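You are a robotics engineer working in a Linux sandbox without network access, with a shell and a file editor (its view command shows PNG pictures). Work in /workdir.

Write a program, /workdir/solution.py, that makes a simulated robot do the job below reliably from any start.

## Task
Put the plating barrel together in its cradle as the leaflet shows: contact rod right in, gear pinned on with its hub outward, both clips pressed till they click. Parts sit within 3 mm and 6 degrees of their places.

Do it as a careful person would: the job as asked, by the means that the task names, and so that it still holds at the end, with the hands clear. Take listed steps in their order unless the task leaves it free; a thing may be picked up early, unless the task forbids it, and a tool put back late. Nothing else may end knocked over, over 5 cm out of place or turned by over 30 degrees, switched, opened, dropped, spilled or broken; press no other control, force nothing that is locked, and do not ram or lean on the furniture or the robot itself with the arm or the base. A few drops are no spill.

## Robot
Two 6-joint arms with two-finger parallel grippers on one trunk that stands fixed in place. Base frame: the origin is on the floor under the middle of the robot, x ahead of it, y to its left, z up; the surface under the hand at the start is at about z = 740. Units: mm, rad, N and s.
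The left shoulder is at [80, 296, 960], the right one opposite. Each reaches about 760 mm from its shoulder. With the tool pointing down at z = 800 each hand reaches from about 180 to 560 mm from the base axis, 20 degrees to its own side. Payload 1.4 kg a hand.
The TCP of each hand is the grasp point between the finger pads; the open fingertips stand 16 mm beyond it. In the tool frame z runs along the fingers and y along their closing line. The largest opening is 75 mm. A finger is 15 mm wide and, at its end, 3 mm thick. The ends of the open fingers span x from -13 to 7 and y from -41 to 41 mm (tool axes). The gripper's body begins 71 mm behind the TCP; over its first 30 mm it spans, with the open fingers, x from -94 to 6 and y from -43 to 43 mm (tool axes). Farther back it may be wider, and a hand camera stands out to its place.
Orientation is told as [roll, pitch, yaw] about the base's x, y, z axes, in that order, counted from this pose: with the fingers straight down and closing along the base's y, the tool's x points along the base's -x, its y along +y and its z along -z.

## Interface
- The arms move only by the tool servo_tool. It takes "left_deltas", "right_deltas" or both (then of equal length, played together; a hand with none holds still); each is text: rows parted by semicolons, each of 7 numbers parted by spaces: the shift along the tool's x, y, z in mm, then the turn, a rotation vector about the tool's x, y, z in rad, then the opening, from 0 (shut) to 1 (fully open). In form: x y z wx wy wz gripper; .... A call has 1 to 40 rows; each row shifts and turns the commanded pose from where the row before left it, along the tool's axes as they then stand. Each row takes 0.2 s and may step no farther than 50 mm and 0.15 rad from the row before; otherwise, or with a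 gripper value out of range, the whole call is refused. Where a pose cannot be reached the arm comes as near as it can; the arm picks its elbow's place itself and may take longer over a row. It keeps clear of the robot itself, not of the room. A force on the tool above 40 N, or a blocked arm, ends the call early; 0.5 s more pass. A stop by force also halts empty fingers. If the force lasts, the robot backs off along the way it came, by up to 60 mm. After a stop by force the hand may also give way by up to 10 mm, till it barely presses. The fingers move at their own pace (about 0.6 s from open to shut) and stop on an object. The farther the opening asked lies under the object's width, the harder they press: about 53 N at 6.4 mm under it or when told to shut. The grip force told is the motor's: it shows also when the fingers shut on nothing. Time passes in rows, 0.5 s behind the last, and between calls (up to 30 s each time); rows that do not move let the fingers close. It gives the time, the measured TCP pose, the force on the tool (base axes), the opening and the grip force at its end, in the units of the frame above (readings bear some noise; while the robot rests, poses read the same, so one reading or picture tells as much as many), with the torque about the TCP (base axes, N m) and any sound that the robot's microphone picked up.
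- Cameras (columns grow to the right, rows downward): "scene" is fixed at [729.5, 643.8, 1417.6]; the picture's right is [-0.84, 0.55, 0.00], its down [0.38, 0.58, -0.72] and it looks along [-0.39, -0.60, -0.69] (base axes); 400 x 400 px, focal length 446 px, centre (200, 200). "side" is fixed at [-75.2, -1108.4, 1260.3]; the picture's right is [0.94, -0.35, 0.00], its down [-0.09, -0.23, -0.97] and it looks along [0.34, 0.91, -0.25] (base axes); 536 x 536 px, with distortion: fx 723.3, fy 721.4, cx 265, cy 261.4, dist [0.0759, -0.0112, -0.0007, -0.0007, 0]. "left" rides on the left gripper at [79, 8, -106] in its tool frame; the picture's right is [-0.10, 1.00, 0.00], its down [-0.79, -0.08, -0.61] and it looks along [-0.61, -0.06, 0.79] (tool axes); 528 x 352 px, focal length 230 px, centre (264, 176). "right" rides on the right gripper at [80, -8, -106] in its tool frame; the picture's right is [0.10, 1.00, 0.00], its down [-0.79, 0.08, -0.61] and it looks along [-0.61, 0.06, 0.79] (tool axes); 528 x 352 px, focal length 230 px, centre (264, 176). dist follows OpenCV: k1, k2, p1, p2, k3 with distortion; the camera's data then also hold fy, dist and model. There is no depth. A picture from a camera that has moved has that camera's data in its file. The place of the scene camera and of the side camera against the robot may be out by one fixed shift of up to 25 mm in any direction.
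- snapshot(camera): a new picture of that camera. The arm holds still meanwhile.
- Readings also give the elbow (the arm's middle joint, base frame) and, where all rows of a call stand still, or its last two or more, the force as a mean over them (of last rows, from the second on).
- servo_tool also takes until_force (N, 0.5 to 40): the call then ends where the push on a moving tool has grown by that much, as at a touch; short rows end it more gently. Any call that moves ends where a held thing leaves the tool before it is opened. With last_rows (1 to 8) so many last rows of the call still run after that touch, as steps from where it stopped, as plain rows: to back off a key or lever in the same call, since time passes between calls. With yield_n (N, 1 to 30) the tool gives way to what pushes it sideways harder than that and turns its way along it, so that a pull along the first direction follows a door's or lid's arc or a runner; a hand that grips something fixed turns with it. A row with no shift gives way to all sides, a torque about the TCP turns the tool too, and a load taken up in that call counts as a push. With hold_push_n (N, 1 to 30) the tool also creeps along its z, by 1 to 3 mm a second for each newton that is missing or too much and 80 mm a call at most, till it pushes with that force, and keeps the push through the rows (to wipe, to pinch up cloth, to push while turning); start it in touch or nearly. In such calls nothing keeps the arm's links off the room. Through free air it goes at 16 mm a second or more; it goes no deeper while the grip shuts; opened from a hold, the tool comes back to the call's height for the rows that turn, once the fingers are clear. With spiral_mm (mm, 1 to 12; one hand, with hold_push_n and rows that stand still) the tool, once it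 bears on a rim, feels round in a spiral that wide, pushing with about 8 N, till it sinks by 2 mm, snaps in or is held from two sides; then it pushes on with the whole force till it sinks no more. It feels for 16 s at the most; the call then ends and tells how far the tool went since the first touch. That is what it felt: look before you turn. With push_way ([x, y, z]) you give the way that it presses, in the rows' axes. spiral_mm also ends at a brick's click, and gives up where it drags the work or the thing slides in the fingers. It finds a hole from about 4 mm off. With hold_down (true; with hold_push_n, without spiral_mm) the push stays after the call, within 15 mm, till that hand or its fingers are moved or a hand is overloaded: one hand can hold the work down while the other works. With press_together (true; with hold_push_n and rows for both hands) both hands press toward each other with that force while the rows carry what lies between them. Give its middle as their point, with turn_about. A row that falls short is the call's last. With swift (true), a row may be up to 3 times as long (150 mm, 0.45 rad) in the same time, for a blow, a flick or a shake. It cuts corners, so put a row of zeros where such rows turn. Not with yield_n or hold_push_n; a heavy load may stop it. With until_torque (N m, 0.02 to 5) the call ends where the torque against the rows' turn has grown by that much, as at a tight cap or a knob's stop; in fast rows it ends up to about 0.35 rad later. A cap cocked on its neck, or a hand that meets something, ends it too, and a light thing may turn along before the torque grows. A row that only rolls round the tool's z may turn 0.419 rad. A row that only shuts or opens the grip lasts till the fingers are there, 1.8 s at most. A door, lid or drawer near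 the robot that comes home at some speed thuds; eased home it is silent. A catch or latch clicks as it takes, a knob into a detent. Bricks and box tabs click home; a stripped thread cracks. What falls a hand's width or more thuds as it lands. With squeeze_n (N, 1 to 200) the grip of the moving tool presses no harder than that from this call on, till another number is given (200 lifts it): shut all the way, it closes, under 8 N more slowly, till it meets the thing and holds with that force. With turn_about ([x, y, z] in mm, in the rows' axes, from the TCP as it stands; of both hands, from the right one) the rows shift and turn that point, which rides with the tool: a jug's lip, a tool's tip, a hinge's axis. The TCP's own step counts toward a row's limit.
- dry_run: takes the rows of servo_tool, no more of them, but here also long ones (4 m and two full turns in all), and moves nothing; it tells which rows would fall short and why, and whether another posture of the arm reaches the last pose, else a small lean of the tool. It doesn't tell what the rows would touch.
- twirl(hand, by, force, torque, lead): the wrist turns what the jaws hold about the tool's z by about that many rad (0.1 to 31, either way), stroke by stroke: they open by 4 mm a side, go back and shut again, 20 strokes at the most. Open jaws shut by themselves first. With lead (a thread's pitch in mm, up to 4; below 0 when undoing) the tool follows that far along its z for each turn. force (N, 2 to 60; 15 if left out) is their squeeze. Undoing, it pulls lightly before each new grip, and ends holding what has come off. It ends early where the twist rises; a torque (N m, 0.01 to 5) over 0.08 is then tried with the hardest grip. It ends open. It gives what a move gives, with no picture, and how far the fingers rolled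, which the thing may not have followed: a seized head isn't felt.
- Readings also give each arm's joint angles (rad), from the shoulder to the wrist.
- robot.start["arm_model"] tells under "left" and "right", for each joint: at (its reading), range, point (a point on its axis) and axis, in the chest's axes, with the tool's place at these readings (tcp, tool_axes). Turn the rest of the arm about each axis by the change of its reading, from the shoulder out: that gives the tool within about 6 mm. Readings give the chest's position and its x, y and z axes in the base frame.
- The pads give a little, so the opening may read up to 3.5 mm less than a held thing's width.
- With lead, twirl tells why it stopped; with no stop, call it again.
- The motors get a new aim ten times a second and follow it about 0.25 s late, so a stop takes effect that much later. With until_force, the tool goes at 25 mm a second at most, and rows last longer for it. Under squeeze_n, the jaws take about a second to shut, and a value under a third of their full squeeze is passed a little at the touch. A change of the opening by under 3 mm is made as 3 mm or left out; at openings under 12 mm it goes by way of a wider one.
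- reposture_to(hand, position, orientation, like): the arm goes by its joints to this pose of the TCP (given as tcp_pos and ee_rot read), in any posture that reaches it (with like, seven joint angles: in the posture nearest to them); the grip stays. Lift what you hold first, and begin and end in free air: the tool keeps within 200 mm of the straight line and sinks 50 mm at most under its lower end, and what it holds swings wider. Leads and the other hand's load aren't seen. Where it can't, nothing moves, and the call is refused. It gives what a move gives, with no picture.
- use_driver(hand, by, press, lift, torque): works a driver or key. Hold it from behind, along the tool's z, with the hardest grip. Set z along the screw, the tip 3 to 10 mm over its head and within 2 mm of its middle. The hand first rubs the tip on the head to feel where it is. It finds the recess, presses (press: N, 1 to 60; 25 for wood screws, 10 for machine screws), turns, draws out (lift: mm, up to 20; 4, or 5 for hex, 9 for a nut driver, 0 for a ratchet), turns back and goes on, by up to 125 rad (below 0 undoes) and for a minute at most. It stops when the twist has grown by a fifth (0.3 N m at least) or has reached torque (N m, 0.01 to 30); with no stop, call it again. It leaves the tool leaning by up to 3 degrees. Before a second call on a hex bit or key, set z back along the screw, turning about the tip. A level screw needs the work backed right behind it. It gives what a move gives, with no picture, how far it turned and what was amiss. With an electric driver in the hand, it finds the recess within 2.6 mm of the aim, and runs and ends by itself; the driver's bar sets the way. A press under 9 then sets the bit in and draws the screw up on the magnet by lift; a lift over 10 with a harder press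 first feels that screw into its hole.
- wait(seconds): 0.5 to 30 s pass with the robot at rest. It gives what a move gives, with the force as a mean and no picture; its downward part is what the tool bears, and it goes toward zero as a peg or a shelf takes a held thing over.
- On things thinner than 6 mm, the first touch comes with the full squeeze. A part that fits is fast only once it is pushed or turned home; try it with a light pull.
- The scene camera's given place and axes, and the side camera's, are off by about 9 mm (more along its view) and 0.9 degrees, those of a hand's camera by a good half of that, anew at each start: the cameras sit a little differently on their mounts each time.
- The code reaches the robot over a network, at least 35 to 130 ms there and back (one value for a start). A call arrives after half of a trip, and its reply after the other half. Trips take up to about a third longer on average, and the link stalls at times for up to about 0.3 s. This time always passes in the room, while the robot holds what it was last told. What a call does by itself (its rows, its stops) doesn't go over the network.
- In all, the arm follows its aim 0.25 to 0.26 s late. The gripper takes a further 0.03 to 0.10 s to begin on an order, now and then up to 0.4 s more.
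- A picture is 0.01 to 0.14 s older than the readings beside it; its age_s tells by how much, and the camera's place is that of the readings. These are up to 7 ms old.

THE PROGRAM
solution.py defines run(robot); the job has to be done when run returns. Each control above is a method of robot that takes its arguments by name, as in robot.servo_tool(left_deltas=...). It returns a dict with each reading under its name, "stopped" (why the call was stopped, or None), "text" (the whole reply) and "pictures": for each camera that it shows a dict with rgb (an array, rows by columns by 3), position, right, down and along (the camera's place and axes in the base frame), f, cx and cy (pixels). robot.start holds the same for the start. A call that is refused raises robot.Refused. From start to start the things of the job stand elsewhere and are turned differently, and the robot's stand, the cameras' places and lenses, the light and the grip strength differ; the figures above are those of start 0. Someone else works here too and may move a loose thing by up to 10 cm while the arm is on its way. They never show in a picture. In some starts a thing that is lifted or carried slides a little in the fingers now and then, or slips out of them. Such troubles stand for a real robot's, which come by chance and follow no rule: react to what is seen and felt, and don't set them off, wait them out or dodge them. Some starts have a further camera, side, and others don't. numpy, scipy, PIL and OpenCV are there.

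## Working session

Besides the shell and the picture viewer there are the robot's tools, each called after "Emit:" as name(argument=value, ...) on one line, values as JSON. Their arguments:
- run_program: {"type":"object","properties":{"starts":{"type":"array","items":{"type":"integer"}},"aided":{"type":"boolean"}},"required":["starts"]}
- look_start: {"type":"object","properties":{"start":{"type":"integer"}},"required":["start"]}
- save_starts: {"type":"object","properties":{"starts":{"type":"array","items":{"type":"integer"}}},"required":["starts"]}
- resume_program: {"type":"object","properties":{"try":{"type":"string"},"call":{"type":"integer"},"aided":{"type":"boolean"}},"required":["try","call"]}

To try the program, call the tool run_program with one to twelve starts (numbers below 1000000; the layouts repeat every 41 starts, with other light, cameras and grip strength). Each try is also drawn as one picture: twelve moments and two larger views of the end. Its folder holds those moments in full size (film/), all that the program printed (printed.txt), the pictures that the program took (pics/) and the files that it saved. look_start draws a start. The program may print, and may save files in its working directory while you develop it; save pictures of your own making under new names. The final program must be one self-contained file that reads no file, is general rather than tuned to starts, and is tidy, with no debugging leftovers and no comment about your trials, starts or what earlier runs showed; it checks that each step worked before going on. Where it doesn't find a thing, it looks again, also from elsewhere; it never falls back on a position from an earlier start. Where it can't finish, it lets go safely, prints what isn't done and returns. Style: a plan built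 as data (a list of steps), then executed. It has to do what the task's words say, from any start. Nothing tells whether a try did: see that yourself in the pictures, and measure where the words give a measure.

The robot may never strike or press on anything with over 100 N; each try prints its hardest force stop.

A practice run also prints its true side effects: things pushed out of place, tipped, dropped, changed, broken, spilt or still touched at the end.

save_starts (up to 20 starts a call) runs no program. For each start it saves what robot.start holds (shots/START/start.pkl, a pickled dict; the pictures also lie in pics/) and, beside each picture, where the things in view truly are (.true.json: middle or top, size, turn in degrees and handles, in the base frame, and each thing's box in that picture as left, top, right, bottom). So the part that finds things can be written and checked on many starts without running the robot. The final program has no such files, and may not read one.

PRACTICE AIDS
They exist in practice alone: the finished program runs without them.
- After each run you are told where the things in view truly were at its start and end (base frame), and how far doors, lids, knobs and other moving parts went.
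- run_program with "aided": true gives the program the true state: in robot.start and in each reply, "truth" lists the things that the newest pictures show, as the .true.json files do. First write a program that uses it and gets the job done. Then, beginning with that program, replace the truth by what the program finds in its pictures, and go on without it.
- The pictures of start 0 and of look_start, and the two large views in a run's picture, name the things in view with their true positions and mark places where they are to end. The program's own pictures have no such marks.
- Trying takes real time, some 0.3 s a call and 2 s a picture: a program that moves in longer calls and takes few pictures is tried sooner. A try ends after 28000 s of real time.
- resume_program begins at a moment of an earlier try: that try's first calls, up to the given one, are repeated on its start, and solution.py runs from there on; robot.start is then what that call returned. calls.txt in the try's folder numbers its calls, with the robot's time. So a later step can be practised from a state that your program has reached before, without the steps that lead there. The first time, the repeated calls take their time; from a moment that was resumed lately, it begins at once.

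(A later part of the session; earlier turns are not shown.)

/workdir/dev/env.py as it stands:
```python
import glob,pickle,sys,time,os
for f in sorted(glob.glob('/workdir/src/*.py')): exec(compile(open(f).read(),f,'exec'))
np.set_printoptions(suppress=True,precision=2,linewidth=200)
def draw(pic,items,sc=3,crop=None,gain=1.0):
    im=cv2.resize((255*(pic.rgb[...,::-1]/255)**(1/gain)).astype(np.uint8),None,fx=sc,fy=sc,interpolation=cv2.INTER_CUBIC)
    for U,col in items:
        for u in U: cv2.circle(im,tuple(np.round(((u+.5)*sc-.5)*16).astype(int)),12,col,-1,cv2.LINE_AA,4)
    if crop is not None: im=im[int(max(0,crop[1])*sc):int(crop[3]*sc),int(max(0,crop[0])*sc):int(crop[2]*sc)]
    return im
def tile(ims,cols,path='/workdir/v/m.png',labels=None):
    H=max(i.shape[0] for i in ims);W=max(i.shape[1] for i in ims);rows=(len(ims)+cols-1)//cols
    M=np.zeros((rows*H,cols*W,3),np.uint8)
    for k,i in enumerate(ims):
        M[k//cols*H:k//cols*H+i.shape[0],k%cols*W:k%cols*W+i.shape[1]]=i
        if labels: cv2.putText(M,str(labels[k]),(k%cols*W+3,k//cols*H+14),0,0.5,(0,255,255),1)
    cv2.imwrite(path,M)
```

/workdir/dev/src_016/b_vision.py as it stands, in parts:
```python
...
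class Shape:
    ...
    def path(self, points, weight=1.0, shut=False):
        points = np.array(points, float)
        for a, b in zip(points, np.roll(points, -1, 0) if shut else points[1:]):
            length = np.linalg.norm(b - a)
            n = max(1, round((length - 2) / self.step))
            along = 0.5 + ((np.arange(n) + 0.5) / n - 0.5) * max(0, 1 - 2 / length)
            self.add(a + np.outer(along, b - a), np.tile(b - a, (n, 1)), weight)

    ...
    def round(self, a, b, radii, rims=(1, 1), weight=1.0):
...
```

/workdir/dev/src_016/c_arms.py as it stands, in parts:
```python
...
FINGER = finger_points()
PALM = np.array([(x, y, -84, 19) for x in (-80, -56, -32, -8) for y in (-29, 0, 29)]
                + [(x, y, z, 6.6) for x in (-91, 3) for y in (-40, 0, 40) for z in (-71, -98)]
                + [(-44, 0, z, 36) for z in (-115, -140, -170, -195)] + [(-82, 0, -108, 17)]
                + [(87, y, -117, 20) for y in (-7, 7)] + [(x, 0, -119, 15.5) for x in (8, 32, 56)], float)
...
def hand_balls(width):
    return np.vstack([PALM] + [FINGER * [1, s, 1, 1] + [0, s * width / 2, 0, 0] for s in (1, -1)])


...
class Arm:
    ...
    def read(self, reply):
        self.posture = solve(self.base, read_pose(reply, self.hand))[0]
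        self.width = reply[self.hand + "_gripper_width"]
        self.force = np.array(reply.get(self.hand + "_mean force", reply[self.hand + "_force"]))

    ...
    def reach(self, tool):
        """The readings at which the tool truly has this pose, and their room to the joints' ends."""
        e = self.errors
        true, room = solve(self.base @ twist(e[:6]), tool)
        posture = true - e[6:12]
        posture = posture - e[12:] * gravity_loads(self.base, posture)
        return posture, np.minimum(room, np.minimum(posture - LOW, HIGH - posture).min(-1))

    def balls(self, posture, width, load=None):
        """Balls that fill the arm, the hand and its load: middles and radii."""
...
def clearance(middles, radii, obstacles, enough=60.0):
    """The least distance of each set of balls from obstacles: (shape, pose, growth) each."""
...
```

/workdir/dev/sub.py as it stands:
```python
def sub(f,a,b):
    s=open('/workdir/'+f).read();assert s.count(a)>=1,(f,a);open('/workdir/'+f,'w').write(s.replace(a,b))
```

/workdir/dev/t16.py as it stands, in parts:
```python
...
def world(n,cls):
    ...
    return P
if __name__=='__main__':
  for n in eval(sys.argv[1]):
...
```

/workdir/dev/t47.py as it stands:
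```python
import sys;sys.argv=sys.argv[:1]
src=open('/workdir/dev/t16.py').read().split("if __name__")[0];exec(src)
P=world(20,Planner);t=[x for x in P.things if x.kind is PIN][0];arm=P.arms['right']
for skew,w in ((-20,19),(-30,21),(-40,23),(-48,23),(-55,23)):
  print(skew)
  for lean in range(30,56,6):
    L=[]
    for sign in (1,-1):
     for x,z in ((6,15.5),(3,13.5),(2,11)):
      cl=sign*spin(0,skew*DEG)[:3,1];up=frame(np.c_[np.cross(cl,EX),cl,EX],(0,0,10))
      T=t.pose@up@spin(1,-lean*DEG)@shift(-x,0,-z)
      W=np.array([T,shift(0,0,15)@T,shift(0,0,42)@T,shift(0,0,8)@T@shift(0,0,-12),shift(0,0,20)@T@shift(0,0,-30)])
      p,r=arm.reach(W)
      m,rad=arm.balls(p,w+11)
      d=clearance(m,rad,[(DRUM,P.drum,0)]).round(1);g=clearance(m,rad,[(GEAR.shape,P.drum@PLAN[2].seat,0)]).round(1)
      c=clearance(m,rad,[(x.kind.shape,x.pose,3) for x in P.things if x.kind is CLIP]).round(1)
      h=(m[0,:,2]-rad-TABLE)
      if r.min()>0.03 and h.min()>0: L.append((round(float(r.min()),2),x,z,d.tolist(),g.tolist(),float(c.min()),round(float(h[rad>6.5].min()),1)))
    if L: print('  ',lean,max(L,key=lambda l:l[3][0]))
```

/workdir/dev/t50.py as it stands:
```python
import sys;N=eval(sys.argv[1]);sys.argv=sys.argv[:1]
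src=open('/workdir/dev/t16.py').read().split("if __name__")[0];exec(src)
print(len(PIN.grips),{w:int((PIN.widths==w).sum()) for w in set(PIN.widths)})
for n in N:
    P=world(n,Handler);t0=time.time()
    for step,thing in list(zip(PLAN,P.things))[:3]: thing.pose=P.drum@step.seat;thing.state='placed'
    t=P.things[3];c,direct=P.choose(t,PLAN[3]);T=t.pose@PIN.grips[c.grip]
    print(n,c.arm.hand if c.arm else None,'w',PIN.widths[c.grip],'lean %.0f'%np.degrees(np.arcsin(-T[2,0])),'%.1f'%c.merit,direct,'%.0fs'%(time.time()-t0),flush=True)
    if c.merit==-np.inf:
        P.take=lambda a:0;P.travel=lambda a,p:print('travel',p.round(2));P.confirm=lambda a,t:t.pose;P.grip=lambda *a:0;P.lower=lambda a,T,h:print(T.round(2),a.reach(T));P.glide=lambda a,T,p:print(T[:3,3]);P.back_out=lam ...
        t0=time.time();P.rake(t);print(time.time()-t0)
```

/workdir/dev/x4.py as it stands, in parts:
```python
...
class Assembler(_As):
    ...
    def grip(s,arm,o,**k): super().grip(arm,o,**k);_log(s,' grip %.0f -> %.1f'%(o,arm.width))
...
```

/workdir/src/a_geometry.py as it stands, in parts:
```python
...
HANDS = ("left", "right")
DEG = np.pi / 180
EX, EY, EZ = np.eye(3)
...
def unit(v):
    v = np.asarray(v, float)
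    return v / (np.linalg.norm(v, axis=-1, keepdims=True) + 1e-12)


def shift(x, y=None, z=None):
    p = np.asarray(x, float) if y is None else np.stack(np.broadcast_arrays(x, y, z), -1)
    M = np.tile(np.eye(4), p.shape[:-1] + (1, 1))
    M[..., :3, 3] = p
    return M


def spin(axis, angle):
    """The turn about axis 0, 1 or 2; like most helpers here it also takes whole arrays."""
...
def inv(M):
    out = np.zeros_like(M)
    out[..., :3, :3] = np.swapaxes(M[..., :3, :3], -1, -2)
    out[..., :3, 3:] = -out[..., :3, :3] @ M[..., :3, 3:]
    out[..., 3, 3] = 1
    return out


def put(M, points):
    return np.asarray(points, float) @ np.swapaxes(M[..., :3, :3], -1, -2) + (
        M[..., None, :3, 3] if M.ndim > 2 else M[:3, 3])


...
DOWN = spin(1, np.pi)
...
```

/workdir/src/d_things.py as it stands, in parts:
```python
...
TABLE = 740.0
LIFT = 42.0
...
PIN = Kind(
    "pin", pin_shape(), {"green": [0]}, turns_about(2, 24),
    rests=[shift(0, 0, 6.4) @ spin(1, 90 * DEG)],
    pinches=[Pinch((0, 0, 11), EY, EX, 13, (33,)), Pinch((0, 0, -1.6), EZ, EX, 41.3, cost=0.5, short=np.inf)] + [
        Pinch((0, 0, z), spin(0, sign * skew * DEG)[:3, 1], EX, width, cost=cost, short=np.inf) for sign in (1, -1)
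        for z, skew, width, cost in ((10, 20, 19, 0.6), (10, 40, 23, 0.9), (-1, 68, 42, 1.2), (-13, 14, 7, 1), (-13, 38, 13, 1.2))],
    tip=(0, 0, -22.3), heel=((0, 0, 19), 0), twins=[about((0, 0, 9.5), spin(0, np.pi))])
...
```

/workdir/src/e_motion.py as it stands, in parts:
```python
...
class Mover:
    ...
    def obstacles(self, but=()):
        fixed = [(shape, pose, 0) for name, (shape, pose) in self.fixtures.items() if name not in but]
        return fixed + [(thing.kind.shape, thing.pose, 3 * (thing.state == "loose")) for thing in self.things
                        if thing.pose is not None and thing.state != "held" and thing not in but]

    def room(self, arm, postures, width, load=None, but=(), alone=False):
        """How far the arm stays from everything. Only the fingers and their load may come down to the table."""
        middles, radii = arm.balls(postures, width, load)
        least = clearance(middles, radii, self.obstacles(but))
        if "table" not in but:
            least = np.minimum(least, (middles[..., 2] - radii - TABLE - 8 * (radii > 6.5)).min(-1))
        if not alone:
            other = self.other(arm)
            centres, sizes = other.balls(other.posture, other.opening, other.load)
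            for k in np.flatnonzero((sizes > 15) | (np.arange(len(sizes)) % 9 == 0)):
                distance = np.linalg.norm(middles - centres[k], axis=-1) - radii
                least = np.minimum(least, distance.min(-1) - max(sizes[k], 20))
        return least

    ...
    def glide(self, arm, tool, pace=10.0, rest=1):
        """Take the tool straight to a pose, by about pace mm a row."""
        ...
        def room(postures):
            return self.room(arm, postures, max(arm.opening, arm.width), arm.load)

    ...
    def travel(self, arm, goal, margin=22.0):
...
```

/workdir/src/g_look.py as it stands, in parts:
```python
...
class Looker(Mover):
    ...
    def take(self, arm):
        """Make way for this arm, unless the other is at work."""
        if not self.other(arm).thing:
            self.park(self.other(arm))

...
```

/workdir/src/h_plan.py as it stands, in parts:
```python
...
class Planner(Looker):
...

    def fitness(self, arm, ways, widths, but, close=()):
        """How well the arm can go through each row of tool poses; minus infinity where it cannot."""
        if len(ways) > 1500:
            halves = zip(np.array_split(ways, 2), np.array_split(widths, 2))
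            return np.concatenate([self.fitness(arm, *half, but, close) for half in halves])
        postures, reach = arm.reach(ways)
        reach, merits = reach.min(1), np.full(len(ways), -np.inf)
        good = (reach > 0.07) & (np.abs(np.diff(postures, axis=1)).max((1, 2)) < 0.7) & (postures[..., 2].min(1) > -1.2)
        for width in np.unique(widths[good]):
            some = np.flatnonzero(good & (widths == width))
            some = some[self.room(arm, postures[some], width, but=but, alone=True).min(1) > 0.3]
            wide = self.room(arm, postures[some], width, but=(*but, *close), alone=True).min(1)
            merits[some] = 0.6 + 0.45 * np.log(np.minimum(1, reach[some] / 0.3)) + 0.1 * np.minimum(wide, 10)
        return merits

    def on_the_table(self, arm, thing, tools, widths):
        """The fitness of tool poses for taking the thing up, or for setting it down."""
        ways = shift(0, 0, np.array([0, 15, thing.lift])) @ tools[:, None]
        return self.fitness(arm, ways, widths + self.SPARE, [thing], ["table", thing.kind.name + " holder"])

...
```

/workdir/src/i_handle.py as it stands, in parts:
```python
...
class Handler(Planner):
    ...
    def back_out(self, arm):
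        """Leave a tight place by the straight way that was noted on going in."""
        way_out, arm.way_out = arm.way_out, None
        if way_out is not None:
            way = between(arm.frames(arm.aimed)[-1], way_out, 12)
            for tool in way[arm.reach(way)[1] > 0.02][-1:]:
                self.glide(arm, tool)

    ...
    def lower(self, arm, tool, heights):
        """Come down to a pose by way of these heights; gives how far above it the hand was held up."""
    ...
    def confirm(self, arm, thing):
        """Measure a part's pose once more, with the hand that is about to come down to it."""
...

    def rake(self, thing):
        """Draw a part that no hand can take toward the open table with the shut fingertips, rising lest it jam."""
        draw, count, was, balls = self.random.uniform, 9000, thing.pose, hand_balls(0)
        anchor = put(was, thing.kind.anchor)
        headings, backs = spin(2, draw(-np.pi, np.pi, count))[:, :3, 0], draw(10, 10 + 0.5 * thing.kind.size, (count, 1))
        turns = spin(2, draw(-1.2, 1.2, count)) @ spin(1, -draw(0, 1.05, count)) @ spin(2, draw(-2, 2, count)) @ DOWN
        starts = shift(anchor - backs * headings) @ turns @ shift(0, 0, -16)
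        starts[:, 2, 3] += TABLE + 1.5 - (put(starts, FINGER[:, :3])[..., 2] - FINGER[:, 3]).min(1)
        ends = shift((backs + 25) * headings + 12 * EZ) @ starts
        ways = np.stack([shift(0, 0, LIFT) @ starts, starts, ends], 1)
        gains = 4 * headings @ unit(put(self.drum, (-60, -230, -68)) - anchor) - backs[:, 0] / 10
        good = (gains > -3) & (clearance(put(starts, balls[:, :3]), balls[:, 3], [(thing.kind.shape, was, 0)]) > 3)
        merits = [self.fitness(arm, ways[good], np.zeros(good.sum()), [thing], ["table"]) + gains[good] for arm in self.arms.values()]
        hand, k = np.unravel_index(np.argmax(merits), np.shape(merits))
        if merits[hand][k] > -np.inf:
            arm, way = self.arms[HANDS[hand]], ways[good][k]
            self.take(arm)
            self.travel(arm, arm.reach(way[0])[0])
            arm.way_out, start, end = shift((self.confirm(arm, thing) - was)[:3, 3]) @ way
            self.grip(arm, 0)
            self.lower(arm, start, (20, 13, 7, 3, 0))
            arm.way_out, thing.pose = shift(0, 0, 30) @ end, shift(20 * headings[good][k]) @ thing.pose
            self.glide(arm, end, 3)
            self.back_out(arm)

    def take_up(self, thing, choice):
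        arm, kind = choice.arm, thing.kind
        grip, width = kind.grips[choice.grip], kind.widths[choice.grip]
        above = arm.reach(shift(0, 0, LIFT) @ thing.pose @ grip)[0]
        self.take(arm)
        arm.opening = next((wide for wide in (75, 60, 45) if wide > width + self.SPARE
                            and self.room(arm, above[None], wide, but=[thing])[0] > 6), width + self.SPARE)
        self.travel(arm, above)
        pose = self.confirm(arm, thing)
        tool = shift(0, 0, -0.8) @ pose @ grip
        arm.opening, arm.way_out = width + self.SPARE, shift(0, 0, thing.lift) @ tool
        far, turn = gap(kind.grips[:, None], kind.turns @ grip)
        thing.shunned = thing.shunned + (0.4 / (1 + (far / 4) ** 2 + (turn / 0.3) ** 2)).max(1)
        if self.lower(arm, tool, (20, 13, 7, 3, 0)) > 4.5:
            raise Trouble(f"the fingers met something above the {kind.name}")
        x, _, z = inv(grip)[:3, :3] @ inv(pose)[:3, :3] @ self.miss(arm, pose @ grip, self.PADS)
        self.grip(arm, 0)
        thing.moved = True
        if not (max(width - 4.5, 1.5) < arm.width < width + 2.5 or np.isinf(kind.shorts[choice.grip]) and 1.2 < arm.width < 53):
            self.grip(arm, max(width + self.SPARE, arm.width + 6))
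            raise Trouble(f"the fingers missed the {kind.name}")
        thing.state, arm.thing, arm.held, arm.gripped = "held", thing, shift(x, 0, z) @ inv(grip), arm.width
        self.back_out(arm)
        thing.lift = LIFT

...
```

```bash
cd /workdir && export OMP_NUM_THREADS=1 && sed -i 's/for skew,w in ((-20,19),(-30,21),(-40,23),(-48,23),(-55,23)):/for skew,w in ((-14,7),(-26,7),(-38,7),(-38,13),(-50,9)):/; s/(0,0,10))/(0,0,-15))/' dev/t47.py && python dev/t47.py; grep -n "def gear_shape" -A16 src/d_shapes.py
```

```text
-14
   42 (0.26, 6, 15.5, [-7.1, -8.2, 6.6, -7.2, 0.5], [-5.6, -0.7, 4.1, -1.3, 10.3], 10.5, 30.7)
   48 (0.41, 3, 13.5, [-9.5, -2.4, -0.3, -6.8, 0.8], [-5.8, -2.3, 4.6, 2.4, 9.3], 2.8, 11.3)
-26
   42 (0.19, 6, 15.5, [-7.4, -3.5, 6.6, 1.0, 8.7], [2.2, 2.7, 11.1, 5.7, 13.9], 20.1, 30.7)
   48 (0.35, 3, 13.5, [-5.9, -2.3, 1.1, -2.1, 7.8], [-0.9, 3.3, 9.8, 5.0, 14.0], 12.8, 11.3)
-38
   48 (0.22, 6, 15.5, [0.3, 0.3, 7.3, 6.5, 13.4], [5.6, 8.0, 13.8, 9.9, 18.6], 14.6, 14.9)
-38
   48 (0.22, 6, 15.5, [-1.3, -1.3, 5.8, 4.9, 12.8], [3.4, 6.5, 11.4, 8.3, 16.5], 14.6, 14.9)
-50
82:def gear_shape():
83-    """Origin in the middle of the flat face; the hub points along z."""
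84-    shape = Shape(2.0)
85-    shape.round((0, 0, 0), (0, 0, 7.9), (28, 28), (0, 0), 0)
86-    shape.round((0, 0, 8), (0, 0, 18), (13, 13), (0.5, 1))
87-    for z in (0, 18):
88-        shape.path([(-6.4, -6.4, z), (6.4, -6.4, z), (6.4, 6.4, z), (-6.4, 6.4, z)], 2, True)
89-    for z, weight in ((8, 0.5), (0, 0.25)):
90-        tooth = [(25, -1.9, z), (29, -0.87, z), (29, 0.87, z), (25, 1.9, z)]
91-        shape.path(put(spin(2, np.arange(28) * np.pi / 14), tooth).reshape(-1, 3), weight, True)
92-    return shape
93-
94-
95-def pin_shape():
96-    """Origin where the shank leaves the head; the head points along z."""
97-    shape = Shape(1.5)
98-    shape.round((0, 0, 0), (0, 0, 19), (6.4, 6.4))
```

```bash
cd /workdir && export OMP_NUM_THREADS=1 && cat > /tmp/e.py <<'E'
import sys;sys.path.insert(0,'/workdir/dev')
from sub import sub
sub('src/d_things.py','(-13, 14, 7, 1), (-13, 38, 13, 1.2))','(-13, 14, 5, 1), (-15, 36, 7, 1.2))')
sub('src/e_motion.py','''    def room(self, arm, postures, width, load=None, but=(), alone=False):
        """How far the arm stays from everything. Only the fingers and their load may come down to the table."""
        middles, radii = arm.balls(postures, width, load)
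        least = clearance(middles, radii, self.obstacles(but))
''','''    def room(self, arm, postures, width, load=None, but=(), alone=False, daring=0):
        """How far the arm stays from everything. Only the fingers and their load may come down to the table.

        daring is how much of the margin that is built into the arm's balls may be given up.
        """
        middles, radii = arm.balls(postures, width, load)
        least = clearance(middles, radii - np.minimum(daring, 0.6 * radii), self.obstacles(but))
''')
sub('src/h_plan.py','def fitness(self, arm, ways, widths, but, close=()):','def fitness(self, arm, ways, widths, but, close, daring=0):')
sub('src/h_plan.py','self.fitness(arm, *half, but, close)','self.fitness(arm, *half, but, close, daring)')
sub('src/h_plan.py','but=but, alone=True).min(1) > 0.3]','but=but, alone=True, daring=daring).min(1) > 0.3]')
sub('src/h_plan.py','+ 0.1 * np.minimum(wide, 10)','+ 0.1 * np.minimum(wide, 10) + 0.25 * np.minimum(wide, 0)')
sub('src/h_plan.py','["table", thing.kind.name + " holder"])','["table", thing.kind.name + " holder"], 3)')
sub('dev/t50.py',"'%.1f'%c.merit,","'spot',put(inv(PIN.grips[c.grip]),[0,0,{13:10.5,19:10,23:10,5:-13,7:-15}.get(PIN.widths[c.grip],-1)]).round(1),'%.1f'%c.merit,")
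E
python /tmp/e.py; python dev/t50.py "(20,28,25,10,9,22,7,4)"
```

```text
3320 {np.float64(5.0): 304, np.float64(7.0): 112, np.float64(41.3): 406, np.float64(42.0): 812, np.float64(13.0): 406, np.float64(19.0): 714, np.float64(23.0): 566}
20 right w 7.0 lean 48 spot [ 6.   0.  15.5] -3.0 False 2s
28 left w 13.0 lean -84 spot [-1.9  0.   4.5] -inf True 3s
0.40677618980407715
25 right w 19.0 lean 48 spot [ 3.   0.  13.5] -1.0 False 3s
10 right w 42.0 lean 48 spot [ 3.  -0.  13.5] -1.6 False 3s
9 right w 23.0 lean 42 spot [ 3.   0.  13.5] -0.2 False 3s
22 right w 41.3 lean 36 spot [ 3.   0.6 13.5] -0.2 False 5s
7 right w 13.0 lean 24 spot [ 2.5  0.  13.7] 0.3 True 3s
4 right w 41.3 lean 36 spot [ 3.   0.6 13.5] 0.7 False 4s
```

```bash
cd /workdir && export OMP_NUM_THREADS=1 && python - <<'E'
s=open('/workdir/src/i_handle.py').read()
a=s.index("    def rake(self, thing):");b=s.index("    def take_up(self")
s=s[:a]+'''    def rake(self, thing):
        """Draw a part that no hand can take toward the open table with the shut fingertips, rising lest it jam."""
        draw, count, was, fingers = self.random.uniform, 24000, thing.pose, hand_balls(0)[len(PALM):]
        anchor, astray = put(was, thing.kind.anchor), self.random.normal(0, 0.7, count)
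        headings = spin(2, astray)[:, :3, :3] @ unit((put(self.drum, (-60, -230, 0)) - anchor) * [1, 1, 0])
        backs = draw(10, 10 + 0.5 * thing.kind.size, (count, 1))
        turns = spin(2, draw(-1.2, 1.2, count)) @ spin(1, -draw(0.2, 1.05, count)) @ spin(2, draw(-2.1, 2.1, count)) @ DOWN
        starts = shift(anchor - backs * headings) @ turns @ shift(0, 0, -16)
        starts[:, 2, 3] += TABLE + 1.5 - (put(starts, FINGER[:, :3])[..., 2] - FINGER[:, 3]).min(1)
        good = clearance(put(starts, fingers[:, :3]), fingers[:, 3], [(thing.kind.shape, was, 0)], 5.0) > 2
        ways = np.stack([shift(0, 0, LIFT) @ starts, starts, shift((backs + 25) * headings + 12 * EZ) @ starts], 1)[good]
        gains = (5 * np.cos(astray) - backs[:, 0] / 10)[good]
        merits = [self.fitness(arm, ways, np.zeros(len(ways)), [thing], ["table"]) + gains for arm in self.arms.values()]
        hand, k = np.unravel_index(np.argmax(merits), np.shape(merits))
        if merits[hand][k] > -np.inf:
            arm = self.arms[HANDS[hand]]
            self.take(arm)
            self.travel(arm, arm.reach(ways[k, 0])[0])
            arm.way_out, start, end = shift((self.confirm(arm, thing) - was)[:3, 3]) @ ways[k]
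            self.grip(arm, 0)
            self.lower(arm, start, (20, 13, 7, 3, 0))
            arm.way_out, thing.pose = shift(0, 0, 30) @ end, shift(20 * headings[good][k]) @ thing.pose
            self.glide(arm, end, 3)
            self.back_out(arm)

'''+s[b:]
open('/workdir/src/i_handle.py','w').write(s)
E
python dev/t50.py "(28,28)"; bash dev/mk.sh dev/x4.py
```

```text
3320 {np.float64(5.0): 304, np.float64(7.0): 112, np.float64(41.3): 406, np.float64(42.0): 812, np.float64(13.0): 406, np.float64(19.0): 714, np.float64(23.0): 566}
28 left w 13.0 lean -84 spot [-1.9  0.   4.5] -inf True 2s
travel [ 0.13  1.32 -0.83 -1.36  0.51  1.27]
[[   0.27   -0.76    0.59  742.14]
 [  -0.81    0.16    0.57 -163.22]
 [  -0.53   -0.63   -0.57  756.1 ]
 [   0.      0.      0.      1.  ]] (array([ 0.13,  1.42, -0.85, -1.43,  0.51,  1.27]), np.float64(0.1539326788087176))
[ 724.76 -118.87  768.1 ]
0.8145866394042969
28 left w 13.0 lean -84 spot [-1.9  0.   4.5] -inf True 2s
travel [ 0.13  1.32 -0.83 -1.36  0.51  1.27]
[[   0.27   -0.76    0.59  742.14]
 [  -0.81    0.16    0.57 -163.22]
 [  -0.53   -0.63   -0.57  756.1 ]
 [   0.      0.      0.      1.  ]] (array([ 0.13,  1.42, -0.85, -1.43,  0.51,  1.27]), np.float64(0.1539326788087176))
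[ 724.76 -118.87  768.1 ]
0.6442136764526367
```

```bash
cd /workdir && export OMP_NUM_THREADS=1 && cat > dev/t51.py <<'E'
import sys;sys.argv=sys.argv[:1]
src=open('/workdir/dev/t16.py').read().split("if __name__")[0];exec(src)
P=world(28,Handler);arm=P.arms['right']
for roll in (0,30,45,60,75,90,100,112):
  o=f'{roll:3d}'
  for lean in range(36,74,4):
    T=shift(np.arange(700,860,1.),-300,750)@spin(1,-lean*DEG)@spin(2,roll*DEG)@DOWN@shift(0,0,-16)
    T[:,2,3]+=TABLE+1.5-(put(T,hand_balls(0)[len(PALM):,:3])[...,2]-hand_balls(0)[len(PALM):,3]).min(1)
    p,r=arm.reach(T);k=np.flatnonzero(r>0.07)
    if len(k):
        m,rad=arm.balls(p[k[-1]],0);h=m[:,2]-rad-TABLE;o+=f' | {lean}: {640+k[-1]} {h[rad>6.5].min():3.0f}'
  print(o)
E
python dev/t51.py
```

```text
  0 | 36: 643  42 | 40: 659  32 | 44: 675  22 | 48: 689  11 | 52: 703   1 | 56: 715 -10 | 60: 726 -21 | 64: 736 -32 | 68: 744 -42 | 72: 751 -53
 30 | 36: 648  47 | 40: 664  38 | 44: 679  28 | 48: 693  18 | 52: 706   7 | 56: 718  -3 | 60: 728 -14 | 64: 738 -24 | 68: 745 -35 | 72: 751 -45
 45 | 36: 653  52 | 40: 668  45 | 44: 683  36 | 48: 697  26 | 52: 709  17 | 56: 721   7 | 60: 731  -3 | 64: 739 -14 | 68: 746 -24 | 72: 751 -34
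 60 | 36: 660  48 | 40: 675  42 | 44: 689  37 | 48: 702  31 | 52: 714  25 | 56: 725  18 | 60: 734  10 | 64: 741   1 | 68: 747  -9 | 72: 752 -17
 75 | 36: 668  45 | 40: 683  39 | 44: 696  33 | 48: 708  27 | 52: 720  21 | 56: 729  14 | 60: 737   8 | 64: 744   2 | 68: 749  -5 | 72: 753  -8
 90 | 36: 677  43 | 40: 691  38 | 44: 704  32 | 48: 715  25 | 52: 725  19 | 56: 734  12 | 60: 741   6 | 64: 746  -1 | 68: 750  -7 | 72: 753  -9
100 | 36: 683  35 | 40: 697  28 | 44: 709  22 | 48: 720  15 | 52: 729   8 | 56: 737   1 | 60: 744  -6 | 64: 750  -8 | 68: 754  -9 | 72: 757 -10
112 | 36: 691  26 | 40: 703  19 | 44: 715  11 | 48: 725   4 | 52: 734  -4 | 56: 742  -6 | 60: 749  -7 | 64: 755  -9 | 68: 759 -10 | 72: 761 -11
```

```bash
cd /workdir && export OMP_NUM_THREADS=1 && cat > /tmp/e.py <<'E'
import sys;sys.path.insert(0,'/workdir/dev')
from sub import sub
sub('src/i_handle.py','''        backs = draw(10, 10 + 0.5 * thing.kind.size, (count, 1))
''','''        backs, heights = draw(10, 10 + 0.5 * thing.kind.size, (count, 1)), draw(1.5, 7, count)
''')
sub('src/i_handle.py','starts[:, 2, 3] += TABLE + 1.5 - (put(starts, FINGER[:, :3])[..., 2] - FINGER[:, 3]).min(1)','starts[:, 2, 3] += TABLE + heights - put(starts, fingers[:, :3])[..., 2].min(1)')
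sub('src/i_handle.py','[(thing.kind.shape, was, 0)], 5.0) > 2','[(thing.kind.shape, was, 0)], 5.0) > 0')
sub('src/i_handle.py','(5 * np.cos(astray) - backs[:, 0] / 10)[good]','(5 * np.cos(astray) - backs[:, 0] / 20 - heights / 4)[good]')
sub('src/i_handle.py','self.random.normal(0, 0.7, count)','self.random.normal(0, 0.5, count)')
sub('src/i_handle.py','self.random.uniform, 24000,','self.random.uniform, 40000,')
E
python /tmp/e.py; python dev/t50.py "(28,)"; bash dev/mk.sh dev/x4.py
```

```text
3320 {np.float64(5.0): 304, np.float64(7.0): 112, np.float64(41.3): 406, np.float64(42.0): 812, np.float64(13.0): 406, np.float64(19.0): 714, np.float64(23.0): 566}
28 left w 13.0 lean -84 spot [-1.9  0.   4.5] -inf True 2s
travel [ 0.17  1.32 -0.77 -1.52  0.45  1.24]
[[   0.3    -0.69    0.66  750.88]
 [  -0.81    0.17    0.55 -145.55]
 [  -0.5    -0.7    -0.51  757.74]
 [   0.      0.      0.      1.  ]] (array([ 0.17,  1.42, -0.81, -1.59,  0.45,  1.24]), np.float64(0.18265085373502413))
[ 708.38 -136.89  769.74]
1.5746467113494873
```

Emit:
run_program(starts=[28,20,25,22], aided=true)

```text
start 28: the program ran to its end; ended at 843 s after 419 calls; force stops 0; side effects: none; picture: runs/020_start28/film.png
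truly, at the start (base frame, mm): baffle plate middle [375.0, 230.0, 785.0], turned -90.0 degrees; contact rod middle [595.0, 274.0, 755.0], turned 90.0 degrees; drive gear middle [367.0, -86.0, 749.0], turned -75.0 degrees; lock pin middle [750.0, -142.0, 746.0], turned -143.0 degrees; barrel door middle [377.0, 53.0, 753.0], turned 101.0 degrees; door clip middle [496.0, -104.0, 755.0], turned -116.0 degrees; door clip middle [457.0, -195.0, 755.0], turned -69.0 degrees; barrel drum middle [495.0, 87.0, 814.0], turned -90.0 degrees
truly, at the end (base frame, mm): baffle plate middle [495.0, 99.0, 812.0], turned -95.0 degrees; contact rod middle [495.0, 143.0, 808.0], turned -179.0 degrees; drive gear middle [496.0, 4.0, 808.0], turned 145.0 degrees; lock pin middle [496.0, -12.0, 813.0], turned 117.0 degrees; barrel door middle [496.0, 99.0, 867.0], turned 90.0 degrees; door clip middle [496.0, 54.0, 867.0], turned -90.0 degrees; door clip middle [496.0, 144.0, 867.0], turned -90.0 degrees
pin through the shaft: no hand could take the pin where it lay
The barrel is put together.
t 843 cpu 86 MB 614

start 20: the program ran to its end; ended at 1398 s after 833 calls; force stops 9, the hardest at 55 N; side effects: barrel clip is still touched; picture: runs/020_start20/film.png
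truly, at the start (base frame, mm): baffle plate middle [475.0, 180.0, 785.0], turned -90.0 degrees; contact rod middle [695.0, 224.0, 755.0], turned 90.0 degrees; drive gear middle [467.0, -78.0, 749.0], turned -78.0 degrees; lock pin middle [637.0, -65.0, 746.0], turned -69.0 degrees; barrel door middle [495.0, 64.0, 753.0], turned 96.0 degrees; door clip middle [569.0, -113.0, 755.0], turned -94.0 degrees; door clip middle [488.0, -214.0, 755.0], turned -178.0 degrees; barrel drum middle [595.0, 37.0, 814.0], turned -90.0 degrees
truly, at the end (base frame, mm): baffle plate middle [595.0, 47.0, 819.0], turned 92.0 degrees; contact rod middle [594.0, 95.0, 821.0], turned 171.0 degrees; drive gear middle [598.0, -47.0, 805.0], turned -178.0 degrees; lock pin middle [599.0, -64.0, 808.0], turned -172.0 degrees; barrel door middle [595.0, 40.0, 874.0], turned 92.0 degrees; door clip middle [574.0, -107.0, 828.0], turned -94.0 degrees; door clip middle [488.0, -214.0, 755.0], turned -178.0 degrees; barrel drum middle [595.0, 34.0, 820.0], turned -88.0 degrees; barrel leaflet middle [868.0, 76.0, 873.0], turned -92.0 degrees
pin through the shaft: the fingers missed the pin
pin through the shaft: the pin was not found
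clip at the gear's end: the clip would not go in
clip at the gear's end: the right arm stopped short (stopped in row 3 (right hand): the force on the tool passed its limit at 41 N (the readings are from after the stop); the commanded pose is now the measured one)
clip at the gear's end: the right arm stopped short (stopped in row 3 (right hand): the force on the tool passed its limit at 44 N (the readings are from after the stop); the commanded pose is now the measured one)
clip at the gear's end: the right arm stopped short (stopped in row 3 (right hand): the force on the tool passed its limit at 46 N (the readings are from after the stop); the commanded pose is now the measured one)
clip at the gear's end: the right arm stopped short (stopped in row 3 (right hand): the force on the tool passed its limit at 55 N (the readings are from after the stop); the commanded pose is now the measured one)
clip at the gear's end: the right arm stopped short (stopped in row 5 (right hand): the force on the tool passed its limit at 41 N (the readings are from after the stop); the commanded pose is now the measured one)
clip at the gear's end: the right arm stopped short (stopped in row 3 (right hand): the force on the tool passed its limit at 41 N (the readings are from after the stop); the commanded pose is now the measured one)
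clip at the gear's end: the right arm stopped short (stopped in row 3 (right hand): the force on the tool passed its limit at 49 N (the readings are from after the stop); the commanded pose is now the measured one)
gave up on the clip
the right arm stopped short (stopped in row 3 (right hand): the force on the tool passed its limit at 48 N (the readings are from after the stop); the commanded pose is now the measured one)
the right arm stopped short (stopped in row 3 (right hand): the force on the tool passed its limit at 42 N (the readings are from after the stop); the commanded pose is now the measured one)
Not done: clip at the gear's end; clip at the rod's end
t 1398 cpu 141 MB 540

start 25: the program ran to its end; ended at 764 s after 409 calls; force stops 0; side effects: none; picture: runs/020_start25/film.png
truly, at the start (base frame, mm): baffle plate middle [425.0, 130.0, 785.0], turned -90.0 degrees; contact rod middle [645.0, 174.0, 755.0], turned 90.0 degrees; drive gear middle [431.0, -176.0, 749.0], turned 58.0 degrees; lock pin middle [634.0, -87.0, 746.0], turned 177.0 degrees; barrel door middle [415.0, 3.0, 753.0], turned -72.0 degrees; door clip middle [535.0, -217.0, 755.0], turned -148.0 degrees; door clip middle [519.0, -288.0, 755.0], turned 140.0 degrees
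truly, at the end (base frame, mm): baffle plate middle [546.0, 1.0, 812.0], turned -90.0 degrees; contact rod middle [546.0, 45.0, 808.0], turned -165.0 degrees; drive gear middle [546.0, -96.0, 808.0], turned 129.0 degrees; lock pin middle [546.0, -111.0, 813.0], turned -22.0 degrees; barrel door middle [546.0, 1.0, 867.0], turned -90.0 degrees; door clip middle [546.0, 46.0, 867.0], turned -90.0 degrees; door clip middle [546.0, -44.0, 867.0], turned 90.0 degrees
pin through the shaft: the right arm stopped short (stopped in row 19 (right hand): the held thing left the tool; the commanded pose is now the measured one)
The barrel is put together.
t 764 cpu 80 MB 477

start 22: the program ran to its end; ended at 1015 s after 497 calls; force stops 0; side effects: none; picture: runs/020_start22/film.png
truly, at the start (base frame, mm): baffle plate middle [325.0, 280.0, 785.0], turned -90.0 degrees; contact rod middle [545.0, 323.0, 755.0], turned 90.0 degrees; drive gear middle [347.0, -99.0, 749.0], turned 67.0 degrees; lock pin middle [547.0, 64.0, 746.0], turned -126.0 degrees; barrel door middle [330.0, 153.0, 753.0], turned -111.0 degrees; door clip middle [408.0, -17.0, 755.0], turned 48.0 degrees; door clip middle [481.0, -40.0, 755.0], turned -86.0 degrees; barrel drum middle [445.0, 137.0, 814.0], turned -90.0 degrees; barrel leaflet middle [706.0, 125.0, 873.0], turned -91.0 degrees
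truly, at the end (base frame, mm): baffle plate middle [445.0, 152.0, 812.0], turned -117.0 degrees; contact rod middle [445.0, 195.0, 808.0], turned -168.0 degrees; drive gear middle [445.0, 57.0, 808.0], turned 179.0 degrees; lock pin middle [445.0, 40.0, 813.0], turned 140.0 degrees; barrel door middle [445.0, 152.0, 867.0], turned -90.0 degrees; door clip middle [445.0, 106.0, 867.0], turned -90.0 degrees; door clip middle [445.0, 196.0, 867.0], turned -90.0 degrees
door onto the collar: the left arm stopped short (stopped in row 8 (left hand): the held thing left the tool; the commanded pose is now the measured one)
The barrel is put together.
t 1014 cpu 112 MB 485
```

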